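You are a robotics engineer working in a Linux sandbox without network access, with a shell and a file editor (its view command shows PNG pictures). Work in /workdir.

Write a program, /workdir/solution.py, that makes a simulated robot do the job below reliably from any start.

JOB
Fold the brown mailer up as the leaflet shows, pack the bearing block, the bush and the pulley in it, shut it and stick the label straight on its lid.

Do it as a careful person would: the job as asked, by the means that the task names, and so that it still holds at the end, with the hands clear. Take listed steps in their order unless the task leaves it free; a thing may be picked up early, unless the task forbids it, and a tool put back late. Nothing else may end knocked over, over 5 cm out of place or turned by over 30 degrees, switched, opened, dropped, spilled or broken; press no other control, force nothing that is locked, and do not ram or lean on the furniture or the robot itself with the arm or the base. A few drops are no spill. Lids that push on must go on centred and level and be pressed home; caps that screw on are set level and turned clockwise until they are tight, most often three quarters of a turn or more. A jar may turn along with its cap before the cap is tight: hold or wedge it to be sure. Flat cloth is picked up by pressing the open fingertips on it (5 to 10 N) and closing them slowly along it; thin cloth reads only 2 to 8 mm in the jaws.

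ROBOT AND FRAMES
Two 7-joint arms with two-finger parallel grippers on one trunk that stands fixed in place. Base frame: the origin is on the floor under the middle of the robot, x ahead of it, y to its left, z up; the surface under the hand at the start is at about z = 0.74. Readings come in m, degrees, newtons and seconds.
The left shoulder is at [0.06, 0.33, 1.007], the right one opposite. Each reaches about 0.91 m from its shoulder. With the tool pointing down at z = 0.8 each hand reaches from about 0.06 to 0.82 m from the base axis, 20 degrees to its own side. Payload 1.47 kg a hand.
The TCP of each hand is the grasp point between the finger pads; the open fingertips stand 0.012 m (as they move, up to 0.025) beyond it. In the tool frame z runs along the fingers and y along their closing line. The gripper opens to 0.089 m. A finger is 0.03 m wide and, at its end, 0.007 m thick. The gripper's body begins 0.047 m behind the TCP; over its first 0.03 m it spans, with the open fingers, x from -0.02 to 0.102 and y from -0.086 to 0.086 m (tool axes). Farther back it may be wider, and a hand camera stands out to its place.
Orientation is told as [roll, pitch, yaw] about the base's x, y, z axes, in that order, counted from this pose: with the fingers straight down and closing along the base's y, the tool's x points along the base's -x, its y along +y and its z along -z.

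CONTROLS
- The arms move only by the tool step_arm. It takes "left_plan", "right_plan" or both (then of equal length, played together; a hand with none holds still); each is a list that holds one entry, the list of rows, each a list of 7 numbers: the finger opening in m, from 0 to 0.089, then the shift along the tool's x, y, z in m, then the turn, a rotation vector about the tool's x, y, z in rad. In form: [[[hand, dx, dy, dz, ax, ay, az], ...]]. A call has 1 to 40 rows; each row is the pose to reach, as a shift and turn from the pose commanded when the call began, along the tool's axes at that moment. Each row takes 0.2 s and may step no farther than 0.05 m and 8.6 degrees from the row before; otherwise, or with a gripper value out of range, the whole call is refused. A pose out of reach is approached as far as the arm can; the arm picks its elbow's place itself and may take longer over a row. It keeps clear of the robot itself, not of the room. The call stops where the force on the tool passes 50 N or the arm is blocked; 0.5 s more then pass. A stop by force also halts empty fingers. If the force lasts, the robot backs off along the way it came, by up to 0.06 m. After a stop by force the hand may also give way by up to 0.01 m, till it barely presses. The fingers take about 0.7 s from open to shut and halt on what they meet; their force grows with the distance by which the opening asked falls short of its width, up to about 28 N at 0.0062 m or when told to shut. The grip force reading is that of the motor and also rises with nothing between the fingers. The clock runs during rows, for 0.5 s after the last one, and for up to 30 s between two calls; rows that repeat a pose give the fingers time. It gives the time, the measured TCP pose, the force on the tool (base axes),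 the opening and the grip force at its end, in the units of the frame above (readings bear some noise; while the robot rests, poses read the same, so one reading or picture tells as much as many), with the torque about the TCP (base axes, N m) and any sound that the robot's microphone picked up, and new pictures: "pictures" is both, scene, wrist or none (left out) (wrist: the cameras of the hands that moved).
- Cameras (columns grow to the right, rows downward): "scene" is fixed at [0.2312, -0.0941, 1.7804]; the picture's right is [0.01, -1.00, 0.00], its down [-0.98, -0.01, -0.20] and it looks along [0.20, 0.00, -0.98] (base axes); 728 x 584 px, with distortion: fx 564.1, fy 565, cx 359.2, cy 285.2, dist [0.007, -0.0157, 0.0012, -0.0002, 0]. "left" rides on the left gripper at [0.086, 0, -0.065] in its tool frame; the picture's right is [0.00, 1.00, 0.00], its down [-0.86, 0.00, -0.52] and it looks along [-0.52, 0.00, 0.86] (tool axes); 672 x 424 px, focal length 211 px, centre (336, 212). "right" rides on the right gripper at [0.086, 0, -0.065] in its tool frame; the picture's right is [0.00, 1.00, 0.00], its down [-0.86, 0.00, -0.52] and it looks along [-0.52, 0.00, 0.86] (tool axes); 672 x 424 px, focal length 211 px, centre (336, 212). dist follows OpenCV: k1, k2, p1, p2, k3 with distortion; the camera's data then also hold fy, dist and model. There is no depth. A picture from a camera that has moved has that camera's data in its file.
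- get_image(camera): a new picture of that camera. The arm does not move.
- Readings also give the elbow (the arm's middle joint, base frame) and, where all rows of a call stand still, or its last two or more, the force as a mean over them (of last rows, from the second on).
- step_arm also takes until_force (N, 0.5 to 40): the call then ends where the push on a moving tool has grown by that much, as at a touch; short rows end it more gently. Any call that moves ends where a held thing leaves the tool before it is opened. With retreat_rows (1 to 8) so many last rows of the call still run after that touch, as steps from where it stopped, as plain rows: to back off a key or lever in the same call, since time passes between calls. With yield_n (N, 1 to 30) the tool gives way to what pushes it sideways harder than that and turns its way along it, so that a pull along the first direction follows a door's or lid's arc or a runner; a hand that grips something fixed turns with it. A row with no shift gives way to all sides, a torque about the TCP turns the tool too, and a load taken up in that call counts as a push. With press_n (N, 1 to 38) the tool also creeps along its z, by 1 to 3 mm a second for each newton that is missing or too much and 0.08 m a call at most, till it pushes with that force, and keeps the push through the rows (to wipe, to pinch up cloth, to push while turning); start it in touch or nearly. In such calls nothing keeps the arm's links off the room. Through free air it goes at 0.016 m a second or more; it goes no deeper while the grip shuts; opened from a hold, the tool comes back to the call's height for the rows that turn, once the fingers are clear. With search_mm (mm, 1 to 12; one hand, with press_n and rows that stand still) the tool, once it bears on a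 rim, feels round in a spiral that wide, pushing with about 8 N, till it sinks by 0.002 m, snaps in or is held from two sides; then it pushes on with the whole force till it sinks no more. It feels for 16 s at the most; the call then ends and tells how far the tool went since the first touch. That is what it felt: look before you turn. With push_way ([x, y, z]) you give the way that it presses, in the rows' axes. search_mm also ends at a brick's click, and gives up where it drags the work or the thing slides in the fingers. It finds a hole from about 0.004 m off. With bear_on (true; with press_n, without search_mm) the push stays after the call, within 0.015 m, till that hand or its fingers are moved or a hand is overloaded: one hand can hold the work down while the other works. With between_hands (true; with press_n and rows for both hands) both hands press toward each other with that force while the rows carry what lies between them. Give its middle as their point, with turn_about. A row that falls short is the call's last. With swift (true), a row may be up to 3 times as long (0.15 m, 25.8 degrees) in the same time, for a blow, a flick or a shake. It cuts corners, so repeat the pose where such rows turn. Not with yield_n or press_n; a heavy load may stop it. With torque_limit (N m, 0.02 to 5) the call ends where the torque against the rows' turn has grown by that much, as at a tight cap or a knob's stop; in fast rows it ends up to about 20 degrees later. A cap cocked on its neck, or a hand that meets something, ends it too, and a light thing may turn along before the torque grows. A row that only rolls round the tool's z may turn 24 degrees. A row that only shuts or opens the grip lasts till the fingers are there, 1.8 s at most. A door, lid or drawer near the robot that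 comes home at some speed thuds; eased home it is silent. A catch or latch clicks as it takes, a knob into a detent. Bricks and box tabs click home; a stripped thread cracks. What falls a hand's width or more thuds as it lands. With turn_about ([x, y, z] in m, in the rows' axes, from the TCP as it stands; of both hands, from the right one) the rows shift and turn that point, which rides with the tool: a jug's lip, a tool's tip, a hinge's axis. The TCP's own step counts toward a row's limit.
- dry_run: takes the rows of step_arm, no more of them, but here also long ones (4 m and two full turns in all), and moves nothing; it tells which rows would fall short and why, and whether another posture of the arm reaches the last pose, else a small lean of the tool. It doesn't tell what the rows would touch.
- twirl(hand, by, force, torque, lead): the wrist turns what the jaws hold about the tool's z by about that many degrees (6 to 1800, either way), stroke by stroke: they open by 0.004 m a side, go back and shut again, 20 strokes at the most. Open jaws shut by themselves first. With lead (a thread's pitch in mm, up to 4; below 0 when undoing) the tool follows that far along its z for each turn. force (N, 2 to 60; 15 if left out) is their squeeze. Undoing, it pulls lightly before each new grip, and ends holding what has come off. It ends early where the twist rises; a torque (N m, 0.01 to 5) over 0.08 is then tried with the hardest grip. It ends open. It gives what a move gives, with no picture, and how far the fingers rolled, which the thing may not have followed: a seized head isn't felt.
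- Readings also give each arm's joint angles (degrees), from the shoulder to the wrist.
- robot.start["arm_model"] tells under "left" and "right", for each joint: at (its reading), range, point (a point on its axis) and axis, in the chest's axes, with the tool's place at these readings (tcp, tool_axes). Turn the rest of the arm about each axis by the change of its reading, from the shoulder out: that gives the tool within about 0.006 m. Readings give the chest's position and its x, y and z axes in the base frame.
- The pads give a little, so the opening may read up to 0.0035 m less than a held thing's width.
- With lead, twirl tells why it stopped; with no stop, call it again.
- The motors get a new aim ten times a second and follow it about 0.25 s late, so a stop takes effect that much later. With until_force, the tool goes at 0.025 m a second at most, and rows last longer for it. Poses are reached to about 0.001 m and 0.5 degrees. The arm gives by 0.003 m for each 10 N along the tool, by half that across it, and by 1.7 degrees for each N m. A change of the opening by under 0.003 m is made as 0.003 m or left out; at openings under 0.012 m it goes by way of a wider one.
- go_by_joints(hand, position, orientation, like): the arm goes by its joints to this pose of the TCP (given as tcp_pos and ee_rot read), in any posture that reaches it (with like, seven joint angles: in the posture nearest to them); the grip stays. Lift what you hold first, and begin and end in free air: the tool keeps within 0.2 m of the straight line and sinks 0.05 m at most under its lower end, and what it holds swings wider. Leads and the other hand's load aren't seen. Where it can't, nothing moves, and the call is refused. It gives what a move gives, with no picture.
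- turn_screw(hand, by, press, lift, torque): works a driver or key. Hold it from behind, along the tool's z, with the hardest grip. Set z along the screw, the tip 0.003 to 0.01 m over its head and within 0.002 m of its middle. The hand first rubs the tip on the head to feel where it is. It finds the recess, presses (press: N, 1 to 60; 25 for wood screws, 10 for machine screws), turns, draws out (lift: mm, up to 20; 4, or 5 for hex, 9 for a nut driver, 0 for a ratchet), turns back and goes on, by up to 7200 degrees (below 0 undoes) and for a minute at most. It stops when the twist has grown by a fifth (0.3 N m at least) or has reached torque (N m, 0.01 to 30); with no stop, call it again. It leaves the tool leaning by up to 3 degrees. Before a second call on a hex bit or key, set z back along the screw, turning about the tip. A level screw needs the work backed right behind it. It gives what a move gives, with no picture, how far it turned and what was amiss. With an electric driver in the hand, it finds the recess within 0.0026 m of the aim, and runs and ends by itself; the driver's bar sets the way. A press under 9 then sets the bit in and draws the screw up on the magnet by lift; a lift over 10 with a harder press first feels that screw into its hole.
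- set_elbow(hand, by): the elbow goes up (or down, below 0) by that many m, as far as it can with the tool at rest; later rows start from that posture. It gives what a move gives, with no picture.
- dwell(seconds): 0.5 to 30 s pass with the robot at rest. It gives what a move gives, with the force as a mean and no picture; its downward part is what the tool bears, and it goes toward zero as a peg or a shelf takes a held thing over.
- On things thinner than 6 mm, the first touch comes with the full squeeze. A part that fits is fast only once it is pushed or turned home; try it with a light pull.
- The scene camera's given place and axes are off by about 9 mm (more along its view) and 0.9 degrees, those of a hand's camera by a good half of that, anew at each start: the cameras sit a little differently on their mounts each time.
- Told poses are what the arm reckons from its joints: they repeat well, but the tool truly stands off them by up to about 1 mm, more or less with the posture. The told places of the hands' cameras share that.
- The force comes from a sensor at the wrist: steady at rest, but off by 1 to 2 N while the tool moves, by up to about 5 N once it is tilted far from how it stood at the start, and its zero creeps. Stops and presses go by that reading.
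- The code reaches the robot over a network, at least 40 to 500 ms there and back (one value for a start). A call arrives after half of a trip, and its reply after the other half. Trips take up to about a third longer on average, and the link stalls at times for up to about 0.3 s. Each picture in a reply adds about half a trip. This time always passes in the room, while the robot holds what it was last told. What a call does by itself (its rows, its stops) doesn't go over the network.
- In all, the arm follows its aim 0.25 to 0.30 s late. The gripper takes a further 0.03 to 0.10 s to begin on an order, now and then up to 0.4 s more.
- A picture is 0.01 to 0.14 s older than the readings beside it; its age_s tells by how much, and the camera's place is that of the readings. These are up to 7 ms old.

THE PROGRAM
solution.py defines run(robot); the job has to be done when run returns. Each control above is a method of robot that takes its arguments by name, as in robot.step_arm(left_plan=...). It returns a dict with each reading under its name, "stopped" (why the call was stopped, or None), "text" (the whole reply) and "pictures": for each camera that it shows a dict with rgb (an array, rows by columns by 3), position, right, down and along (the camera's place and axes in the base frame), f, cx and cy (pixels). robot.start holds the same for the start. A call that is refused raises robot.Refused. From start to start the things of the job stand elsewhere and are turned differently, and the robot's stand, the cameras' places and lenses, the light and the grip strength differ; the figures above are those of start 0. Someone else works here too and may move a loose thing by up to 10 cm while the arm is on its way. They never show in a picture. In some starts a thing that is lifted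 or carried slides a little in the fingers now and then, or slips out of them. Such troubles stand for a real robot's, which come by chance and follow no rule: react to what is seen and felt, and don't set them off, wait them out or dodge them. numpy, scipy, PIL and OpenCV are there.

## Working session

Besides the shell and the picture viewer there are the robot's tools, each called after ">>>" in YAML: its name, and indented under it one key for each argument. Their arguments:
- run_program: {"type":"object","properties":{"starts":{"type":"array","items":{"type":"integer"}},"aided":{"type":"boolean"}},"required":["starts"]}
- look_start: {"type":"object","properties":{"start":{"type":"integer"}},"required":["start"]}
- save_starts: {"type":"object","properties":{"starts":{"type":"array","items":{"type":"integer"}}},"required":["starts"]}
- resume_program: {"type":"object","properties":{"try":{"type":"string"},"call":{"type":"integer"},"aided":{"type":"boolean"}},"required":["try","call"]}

Start 0 reads:
time: 0.0
left_tcp_pos: [0.4623, 0.2267, 1.0712]
left_ee_rot: [0.0, 0.0, 0.1]
left_force: [0.0, 0.0, 0.0]
left_torque: [0.0, 0.0, 0.0]
left_opening: 0.0888
left_gripper_force: 0.0
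left_joint angles: [66.4, -18.3, -44.2, 112.6, -12.8, 81.0, -154.2]
left_elbow: [0.071, 0.396, 1.2969]
right_tcp_pos: [0.5604, -0.2459, 0.9844]
right_ee_rot: [0.1, 0.0, 0.0]
right_force: [0.0, 0.0, 0.0]
right_torque: [0.0, 0.0, 0.0]
right_opening: 0.0888
right_gripper_force: 0.1
right_joint angles: [-61.3, 34.7, 87.6, 104.2, -35.7, 77.0, -145.0]
right_elbow: [0.1868, -0.453, 1.247]
chest position: [0.0, -0.0001, 1.0072]
chest axes: [[1.0, 0.0004, 0.0], [-0.0004, 1.0, 0.0], [0.0, 0.0, 1.0]]
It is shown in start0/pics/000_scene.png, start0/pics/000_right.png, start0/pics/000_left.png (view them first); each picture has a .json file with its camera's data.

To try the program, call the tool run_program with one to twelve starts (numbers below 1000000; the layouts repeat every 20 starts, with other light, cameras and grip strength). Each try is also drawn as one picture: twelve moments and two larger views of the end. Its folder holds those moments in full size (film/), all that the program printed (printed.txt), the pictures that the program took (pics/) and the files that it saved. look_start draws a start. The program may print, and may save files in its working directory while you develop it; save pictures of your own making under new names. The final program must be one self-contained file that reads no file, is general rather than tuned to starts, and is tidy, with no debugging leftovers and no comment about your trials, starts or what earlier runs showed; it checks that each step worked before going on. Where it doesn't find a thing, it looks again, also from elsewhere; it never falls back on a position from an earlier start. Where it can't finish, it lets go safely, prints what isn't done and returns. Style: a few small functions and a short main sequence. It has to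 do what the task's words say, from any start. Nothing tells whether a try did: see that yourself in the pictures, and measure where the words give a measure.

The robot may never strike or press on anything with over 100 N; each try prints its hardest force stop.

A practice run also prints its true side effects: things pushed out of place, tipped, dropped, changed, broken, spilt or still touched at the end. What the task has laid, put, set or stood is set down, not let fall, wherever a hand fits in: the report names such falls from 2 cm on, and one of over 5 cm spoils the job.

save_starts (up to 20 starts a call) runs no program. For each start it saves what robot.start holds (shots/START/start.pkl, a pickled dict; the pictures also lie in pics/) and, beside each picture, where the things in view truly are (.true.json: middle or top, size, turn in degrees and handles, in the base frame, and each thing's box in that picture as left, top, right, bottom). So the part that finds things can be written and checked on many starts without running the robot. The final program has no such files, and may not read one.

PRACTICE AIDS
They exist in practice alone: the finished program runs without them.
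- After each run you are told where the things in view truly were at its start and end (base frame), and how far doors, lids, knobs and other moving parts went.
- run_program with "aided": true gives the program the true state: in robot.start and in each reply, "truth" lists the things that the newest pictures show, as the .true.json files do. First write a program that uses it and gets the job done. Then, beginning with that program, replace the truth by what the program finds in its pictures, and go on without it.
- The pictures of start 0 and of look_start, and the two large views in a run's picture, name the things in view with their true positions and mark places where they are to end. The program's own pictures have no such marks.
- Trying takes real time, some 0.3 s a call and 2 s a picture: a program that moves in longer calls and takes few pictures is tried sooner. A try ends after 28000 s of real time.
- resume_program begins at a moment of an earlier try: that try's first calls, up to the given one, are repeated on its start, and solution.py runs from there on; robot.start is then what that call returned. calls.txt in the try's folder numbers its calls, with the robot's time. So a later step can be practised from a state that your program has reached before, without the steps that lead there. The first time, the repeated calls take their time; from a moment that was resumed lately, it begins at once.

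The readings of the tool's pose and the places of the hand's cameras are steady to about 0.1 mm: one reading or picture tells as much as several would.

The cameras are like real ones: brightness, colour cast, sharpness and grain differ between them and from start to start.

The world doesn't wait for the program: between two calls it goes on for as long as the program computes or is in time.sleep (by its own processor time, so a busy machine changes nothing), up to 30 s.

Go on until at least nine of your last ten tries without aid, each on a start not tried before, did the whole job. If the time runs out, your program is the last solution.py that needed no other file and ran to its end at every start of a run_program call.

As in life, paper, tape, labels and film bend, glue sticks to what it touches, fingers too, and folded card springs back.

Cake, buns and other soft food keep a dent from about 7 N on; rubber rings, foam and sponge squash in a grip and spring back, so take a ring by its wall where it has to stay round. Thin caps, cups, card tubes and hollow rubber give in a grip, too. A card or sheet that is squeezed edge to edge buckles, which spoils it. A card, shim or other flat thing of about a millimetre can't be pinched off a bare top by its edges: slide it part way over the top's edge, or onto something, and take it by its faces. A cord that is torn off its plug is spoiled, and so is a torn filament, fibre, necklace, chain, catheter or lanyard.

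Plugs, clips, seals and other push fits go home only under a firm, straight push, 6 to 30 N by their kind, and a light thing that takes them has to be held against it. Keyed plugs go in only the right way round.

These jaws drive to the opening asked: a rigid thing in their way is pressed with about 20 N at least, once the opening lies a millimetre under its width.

```bash
cd /workdir; ls -laR . | head -50; cat start0/pics/*.json; nproc; free -g; python3 -c "import sys, cv2, scipy, numpy; print(sys.version, cv2.__version__, scipy.__version__, numpy.__version__)"
```

```text
.:
total 16
drwxr-xr-x  4 agent agent 4096 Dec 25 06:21 .
drwxr-xr-x 22 root  root  4096 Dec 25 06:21 ..
drwxr-xr-x  2 agent agent 4096 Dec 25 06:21 pics
drwxr-xr-x  3 agent agent 4096 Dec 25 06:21 start0

./pics:
total 8
drwxr-xr-x 2 agent agent 4096 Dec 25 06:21 .
drwxr-xr-x 4 agent agent 4096 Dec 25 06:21 ..

./start0:
total 12
drwxr-xr-x 3 agent agent 4096 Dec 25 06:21 .
drwxr-xr-x 4 agent agent 4096 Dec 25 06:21 ..
drwxr-xr-x 2 agent agent 4096 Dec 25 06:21 pics

./start0/pics:
total 1412
drwxr-xr-x 2 agent agent   4096 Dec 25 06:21 .
drwxr-xr-x 3 agent agent   4096 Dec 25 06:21 ..
-rw-r--r-- 1 agent agent    191 Jan  1  1970 000_left.json
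-rw-r--r-- 1 agent agent 359045 Jan  1  1970 000_left.png
-rw-r--r-- 1 agent agent    197 Jan  1  1970 000_right.json
-rw-r--r-- 1 agent agent 404560 Jan  1  1970 000_right.png
-rw-r--r-- 1 agent agent    276 Jan  1  1970 000_scene.json
-rw-r--r-- 1 agent agent 657534 Jan  1  1970 000_scene.png
{"position": [0.3761, 0.2268, 1.1357], "right": [-0.0015, 1.0, 0.0004], "down": [0.856, 0.0011, 0.517], "along": [0.517, 0.0011, -0.856], "f": 211.1, "cx": 336.0, "cy": 212.0, "age_s": 0.024}{"position": [0.4737, -0.2459, 1.0494], "right": [-0.0008, 1.0, 0.0015], "down": [0.8557, -0.0002, 0.5174], "along": [0.5174, 0.0017, -0.8557], "f": 211.1, "cx": 336.0, "cy": 212.0, "age_s": 0.045}{"position": [0.2312, -0.0941, 1.7804], "right": [0.0129, -0.9999, 0.0], "down": [-0.9789, -0.0126, -0.2039], "along": [0.2039, 0.0026, -0.979], "f": 564.1, "cx": 359.2, "cy": 285.2, "fy": 565.0, "dist": [0.007, -0.0157, 0.0012, -0.0002, 0], "model": "radial", "age_s": 0.075}2
               total        used        free      shared  buff/cache   available
Mem:               3           0           3           0           0           3
Swap:              0           0           0
3.13.15 (main, Aug  5 2026, 12:25:43) [GCC 15.3.0] 4.12.0 1.16.1 2.3.5
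```

View /workdir/start0/pics/000_scene.png

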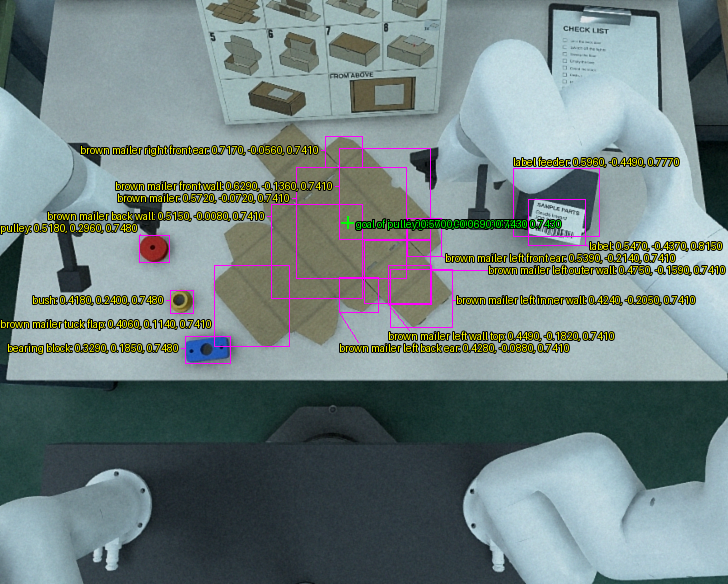

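View /workdir/start0/pics/000_right.png

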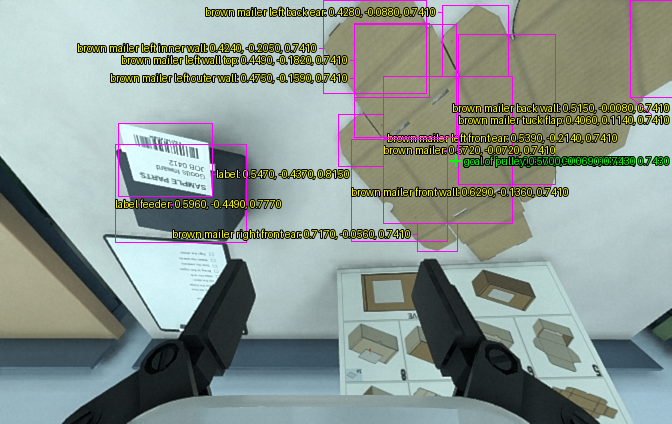

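View /workdir/start0/pics/000_left.png

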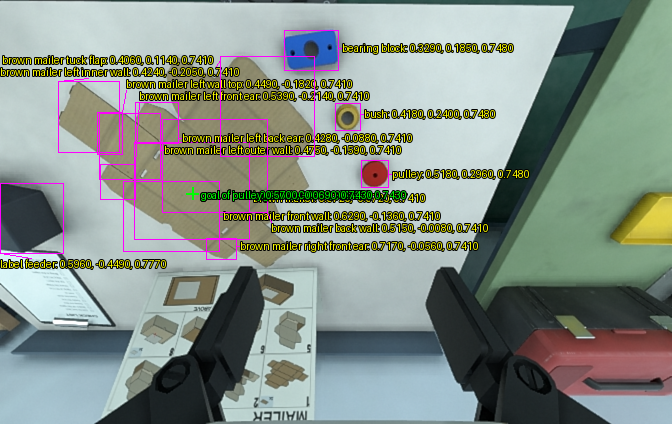

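>>> save_starts:
  starts: [0,1,2,3,4,5,6,7,8,9,10,11,12,13,14,15,16,17,18,19]

```text
shots/0: start.pkl, pics/000_scene.true.json, pics/000_right.true.json, pics/000_left.true.json
shots/1: start.pkl, pics/000_scene.true.json, pics/000_right.true.json, pics/000_left.true.json
shots/2: start.pkl, pics/000_scene.true.json, pics/000_right.true.json, pics/000_left.true.json
shots/3: start.pkl, pics/000_scene.true.json, pics/000_right.true.json, pics/000_left.true.json
shots/4: start.pkl, pics/000_scene.true.json, pics/000_right.true.json, pics/000_left.true.json
shots/5: start.pkl, pics/000_scene.true.json, pics/000_right.true.json, pics/000_left.true.json
shots/6: start.pkl, pics/000_scene.true.json, pics/000_right.true.json, pics/000_left.true.json
shots/7: start.pkl, pics/000_scene.true.json, pics/000_right.true.json, pics/000_left.true.json
shots/8: start.pkl, pics/000_scene.true.json, pics/000_right.true.json, pics/000_left.true.json
shots/9: start.pkl, pics/000_scene.true.json, pics/000_right.true.json, pics/000_left.true.json
shots/10: start.pkl, pics/000_scene.true.json, pics/000_right.true.json, pics/000_left.true.json
shots/11: start.pkl, pics/000_scene.true.json, pics/000_right.true.json, pics/000_left.true.json
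shots/12: start.pkl, pics/000_scene.true.json, pics/000_right.true.json, pics/000_left.true.json
shots/13: start.pkl, pics/000_scene.true.json, pics/000_right.true.json, pics/000_left.true.json
shots/14: start.pkl, pics/000_scene.true.json, pics/000_right.true.json, pics/000_left.true.json
shots/15: start.pkl, pics/000_scene.true.json, pics/000_right.true.json, pics/000_left.true.json
shots/16: start.pkl, pics/000_scene.true.json, pics/000_right.true.json, pics/000_left.true.json
shots/17: start.pkl, pics/000_scene.true.json, pics/000_right.true.json, pics/000_left.true.json
shots/18: start.pkl, pics/000_scene.true.json, pics/000_right.true.json, pics/000_left.true.json
shots/19: start.pkl, pics/000_scene.true.json, pics/000_right.true.json, pics/000_left.true.json
```

```bash
cd /workdir; ls shots/0 shots/0/pics; cat shots/0/pics/000_scene.true.json; echo; python3 -c "
import pickle
d=pickle.load(open('shots/0/start.pkl','rb'))
for k,v in d.items():
    if k=='pictures':
        for c,p in v.items(): print(c,{a:(b if a!='rgb' else b.shape) for a,b in p.items()})
    else: print(k,':',v)
"
```

```text
shots/0:
pics
start.pkl

shots/0/pics:
000_left.json
000_left.png
000_left.true.json
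000_right.json
000_right.png
000_right.true.json
000_scene.json
000_scene.png
000_scene.true.json
{"time_s": 0.0, "things": [{"name": "brown mailer", "centre": [0.572, -0.072, 0.741], "size": [0.196, 0.108, 0.003], "yaw": 42.0, "tilt": 0, "foot_top_z": [0.74, 0.743], "box": [296, 167, 406, 278]}, {"name": "bearing block", "centre": [0.329, 0.185, 0.748], "size": [0.074, 0.038, 0.016], "yaw": -83.0, "tilt": 0, "foot_top_z": [0.74, 0.756], "box": [185, 336, 230, 363]}, {"name": "brown mailer inside", "top": [0.57, -0.069, 0.743], "size": [0.152, 0.081], "yaw": 42.0}, {"name": "bush", "centre": [0.418, 0.24, 0.748], "size": [0.042, 0.042, 0.016], "yaw": 10.0, "tilt": 0, "foot_top_z": [0.74, 0.756], "box": [170, 290, 193, 313]}, {"name": "pulley", "centre": [0.518, 0.296, 0.748], "size": [0.05, 0.05, 0.016], "yaw": -79.0, "tilt": 0, "foot_top_z": [0.74, 0.756], "box": [139, 235, 169, 262]}, {"name": "label", "centre": [0.547, -0.437, 0.815], "size": [0.09, 0.066, 0.0], "yaw": -103.0, "tilt": 0, "foot_top_z": [0.815, 0.816], "box": [528, 199, 585, 245]}, {"name": "brown mailer left front ear", "centre": [0.539, -0.214, 0.741], "handles": [[0.523, -0.223, 0.741]], "moves": "turns", "axis": [-0.66, 0.75, 0.0], "pivot": [0.559, -0.2, 0.741], "now": -0.0, "shut_open": [90.0, 0.0], "box": [407, 218, 441, 256]}, {"name": "brown mailer left outer wall", "centre": [0.475, -0.159, 0.741], "moves": "turns", "axis": [-0.66, 0.75, 0.0], "pivot": [0.499, -0.138, 0.741], "now": -0.0, "shut_open": [90.0, 0.0], "box": [364, 240, 430, 303]}, {"name": "brown mailer left wall top", "centre": [0.449, -0.182, 0.741], "moves": "turns", "axis": [-0.66, 0.75, 0.0], "pivot": [0.452, -0.18, 0.741], "now": 0.0, "shut_open": [90.0, 0.0], "box": [388, 265, 431, 304]}, {"name": "brown mailer front wall",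 "centre": [0.629, -0.136, 0.741], "moves": "turns", "axis": [-0.75, -0.66, 0.0], "pivot": [0.608, -0.113, 0.741], "now": 0.0, "shut_open": [90.0, 0.0], "box": [339, 148, 430, 239]}, {"name": "brown mailer left inner wall", "centre": [0.424, -0.205, 0.741], "handles": [[0.406, -0.22, 0.741]], "moves": "turns", "axis": [-0.66, 0.75, 0.0], "pivot": [0.447, -0.184, 0.741], "now": 0.0, "shut_open": [90.0, 0.0], "box": [390, 269, 452, 327]}, {"name": "label feeder", "centre": [0.596, -0.449, 0.777], "size": [0.12, 0.118, 0.075], "yaw": -103.0, "tilt": 0, "foot_top_z": [0.74, 0.815], "box": [513, 168, 599, 236]}, {"name": "brown mailer left back ear", "centre": [0.428, -0.088, 0.741], "handles": [[0.417, -0.103, 0.741]], "moves": "turns", "axis": [-0.66, 0.75, 0.0], "pivot": [0.444, -0.071, 0.741], "now": 0.0, "shut_open": [90.0, 0.0], "box": [339, 277, 378, 312]}, {"name": "brown mailer back wall", "centre": [0.515, -0.008, 0.741], "moves": "turns", "axis": [0.75, 0.66, 0.0], "pivot": [0.536, -0.032, 0.741], "now": -0.0, "shut_open": [90.0, 0.0], "box": [271, 204, 362, 298]}, {"name": "brown mailer right front ear", "centre": [0.717, -0.056, 0.741], "handles": [[0.728, -0.041, 0.741]], "moves": "turns", "axis": [0.66, -0.75, 0.0], "pivot": [0.701, -0.074, 0.741], "now": -0.0, "shut_open": [90.0, 0.0], "box": [325, 136, 362, 167]}, {"name": "brown mailer tuck flap", "centre": [0.406, 0.114, 0.741], "handles": [[0.393, 0.129, 0.741]], "moves": "turns", "axis": [0.75, 0.66, 0.0], "pivot": [0.425, 0.093, 0.741], "now": -0.0, "shut_open": [90.0, 0.0], "box": [214, 265, 289, 346]}]}
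stopped : None
text : time: 0.0
left_tcp_pos: [0.4623, 0.2267, 1.0712]
left_ee_rot: [0.0, 0.0, 0.1]
left_force: [0.0, 0.0, 0.0]
left_torque: [0.0, 0.0, 0.0]
left_opening: 0.0888
left_gripper_force: 0.0
left_joint angles: [66.4, -18.3, -44.2, 112.6, -12.8, 81.0, -154.2]
left_elbow: [0.071, 0.396, 1.2969]
right_tcp_pos: [0.5604, -0.2459, 0.9844]
right_ee_rot: [0.1, 0.0, 0.0]
right_force: [0.0, 0.0, 0.0]
right_torque: [0.0, 0.0, 0.0]
right_opening: 0.0888
right_gripper_force: 0.1
right_joint angles: [-61.3, 34.7, 87.6, 104.2, -35.7, 77.0, -145.0]
right_elbow: [0.1868, -0.453, 1.247]
chest position: [0.0, -0.0001, 1.0072]
chest axes: [[1.0, 0.0004, 0.0], [-0.0004, 1.0, 0.0], [0.0, 0.0, 1.0]]
time : 0.0
left_tcp_pos : [0.4623, 0.2267, 1.0712]
left_ee_rot : [0.0, 0.0, 0.1]
left_force : [0.0, 0.0, 0.0]
left_torque : [0.0, 0.0, 0.0]
left_opening : 0.0888
left_gripper_force : 0.0
left_joint angles : [66.4, -18.3, -44.2, 112.6, -12.8, 81.0, -154.2]
left_elbow : [0.071, 0.396, 1.2969]
right_tcp_pos : [0.5604, -0.2459, 0.9844]
right_ee_rot : [0.1, 0.0, 0.0]
right_force : [0.0, 0.0, 0.0]
right_torque : [0.0, 0.0, 0.0]
right_opening : 0.0888
right_gripper_force : 0.1
right_joint angles : [-61.3, 34.7, 87.6, 104.2, -35.7, 77.0, -145.0]
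right_elbow : [0.1868, -0.453, 1.247]
chest position : [0.0, -0.0001, 1.0072]
chest axes : [[1.0, 0.0004, 0.0], [-0.0004, 1.0, 0.0], [0.0, 0.0, 1.0]]
scene {'position': array([ 0.2312, -0.0941,  1.7804]), 'right': array([ 0.0129, -0.9999,  0.    ]), 'down': array([-0.9789, -0.0126, -0.2039]), 'along': array([ 0.2039,  0.0026, -0.979 ]), 'f': 564.1, 'cx': 359.2, 'cy': 285.2, 'fy': 565.0, 'dist': array([ 0.007 , -0.0157,  0.0012, -0.0002,  0.    ]), 'model': 'radial', 'age_s': 0.075, 'rgb': (584, 728, 3)}
right {'position': array([ 0.4737, -0.2459,  1.0494]), 'right': array([-8.0e-04,  1.0e+00,  1.5e-03]), 'down': array([ 8.557e-01, -2.000e-04,  5.174e-01]), 'along': array([ 0.5174,  0.0017, -0.8557]), 'f': 211.1, 'cx': 336.0, 'cy': 212.0, 'age_s': 0.045, 'rgb': (424, 672, 3)}
left {'position': array([0.3761, 0.2268, 1.1357]), 'right': array([-1.5e-03,  1.0e+00,  4.0e-04]), 'down': array([0.856 , 0.0011, 0.517 ]), 'along': array([ 0.517 ,  0.0011, -0.856 ]), 'f': 211.1, 'cx': 336.0, 'cy': 212.0, 'age_s': 0.024, 'rgb': (424, 672, 3)}
arm_model : {'left': {'at': [66.43, -18.28, -44.19, 112.55, -12.79, 80.98, -154.21], 'range': [[-175.0, 175.0], [-116.0, 118.0], [-175.0, 175.0], [-3.0, 181.0], [-175.0, 175.0], [-95.0, 178.0], [-175.0, 175.0]], 'point': [[0.06, 0.33, 0.0], [0.06, 0.33, 0.0], [0.0232, 0.4142, 0.2782], [0.0711, 0.3961, 0.29], [0.3939, 0.2594, 0.3111], [0.3939, 0.2594, 0.3111], [0.4623, 0.2264, 0.2141]], 'axis': [[0.0, 0.0, -1.0], [0.9165, 0.3999, 0.0], [0.1254, -0.2875, -0.9495], [0.3925, 0.8934, -0.2186], [-0.8896, 0.4291, 0.1565], [0.4345, 0.9007, 0.0001], [-0.0002, 0.0, 1.0]], 'slides': [False, False, False, False, False, False, False], 'tcp': [0.4624, 0.2264, 0.0643], 'tool_axes': [[-1.0, -0.0007, -0.0002], [-0.0007, 1.0, 0.0], [0.0002, 0.0, -1.0]]}, 'right':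 {'at': [-61.25, 34.73, 87.62, 104.2, -35.71, 76.97, -145.0], 'range': [[-175.0, 175.0], [-116.0, 118.0], [-175.0, 175.0], [-3.0, 181.0], [-175.0, 175.0], [-95.0, 178.0], [-175.0, 175.0]], 'point': [[0.06, -0.33, 0.0], [0.06, -0.33, 0.0], [0.1403, -0.4763, 0.2408], [0.1871, -0.4527, 0.2396], [0.498, -0.2901, 0.224], [0.498, -0.2901, 0.224], [0.5603, -0.2464, 0.1271]], 'axis': [[0.0, 0.0, 1.0], [0.8768, 0.4809, 0.0], [0.274, -0.4995, 0.8219], [-0.3585, 0.7399, 0.5692], [0.798, 0.5593, -0.2245], [-0.5739, 0.819, 0.0005], [0.0006, 0.001, -1.0]], 'slides': [False, False, False, False, False, False, False], 'tcp': [0.5604, -0.2462, -0.0227], 'tool_axes': [[-1.0, -0.0003, -0.0006], [-0.0003, 1.0, 0.001], [0.0006, 0.001, -1.0]]}}
```

```bash
cd /workdir; python3 -c "
from PIL import Image
for g in range(2):
    W=Image.new('RGB',(728*3,400*4))
    for i in range(10):
        s=g*10+i
        im=Image.open(f'shots/{s}/pics/000_scene.png').crop((0,0,728,400))
        W.paste(im,((i%3)*728,(i//3)*400))
    W.save(f'pics/all{g}.png')
"
```

```text
(no output)
```

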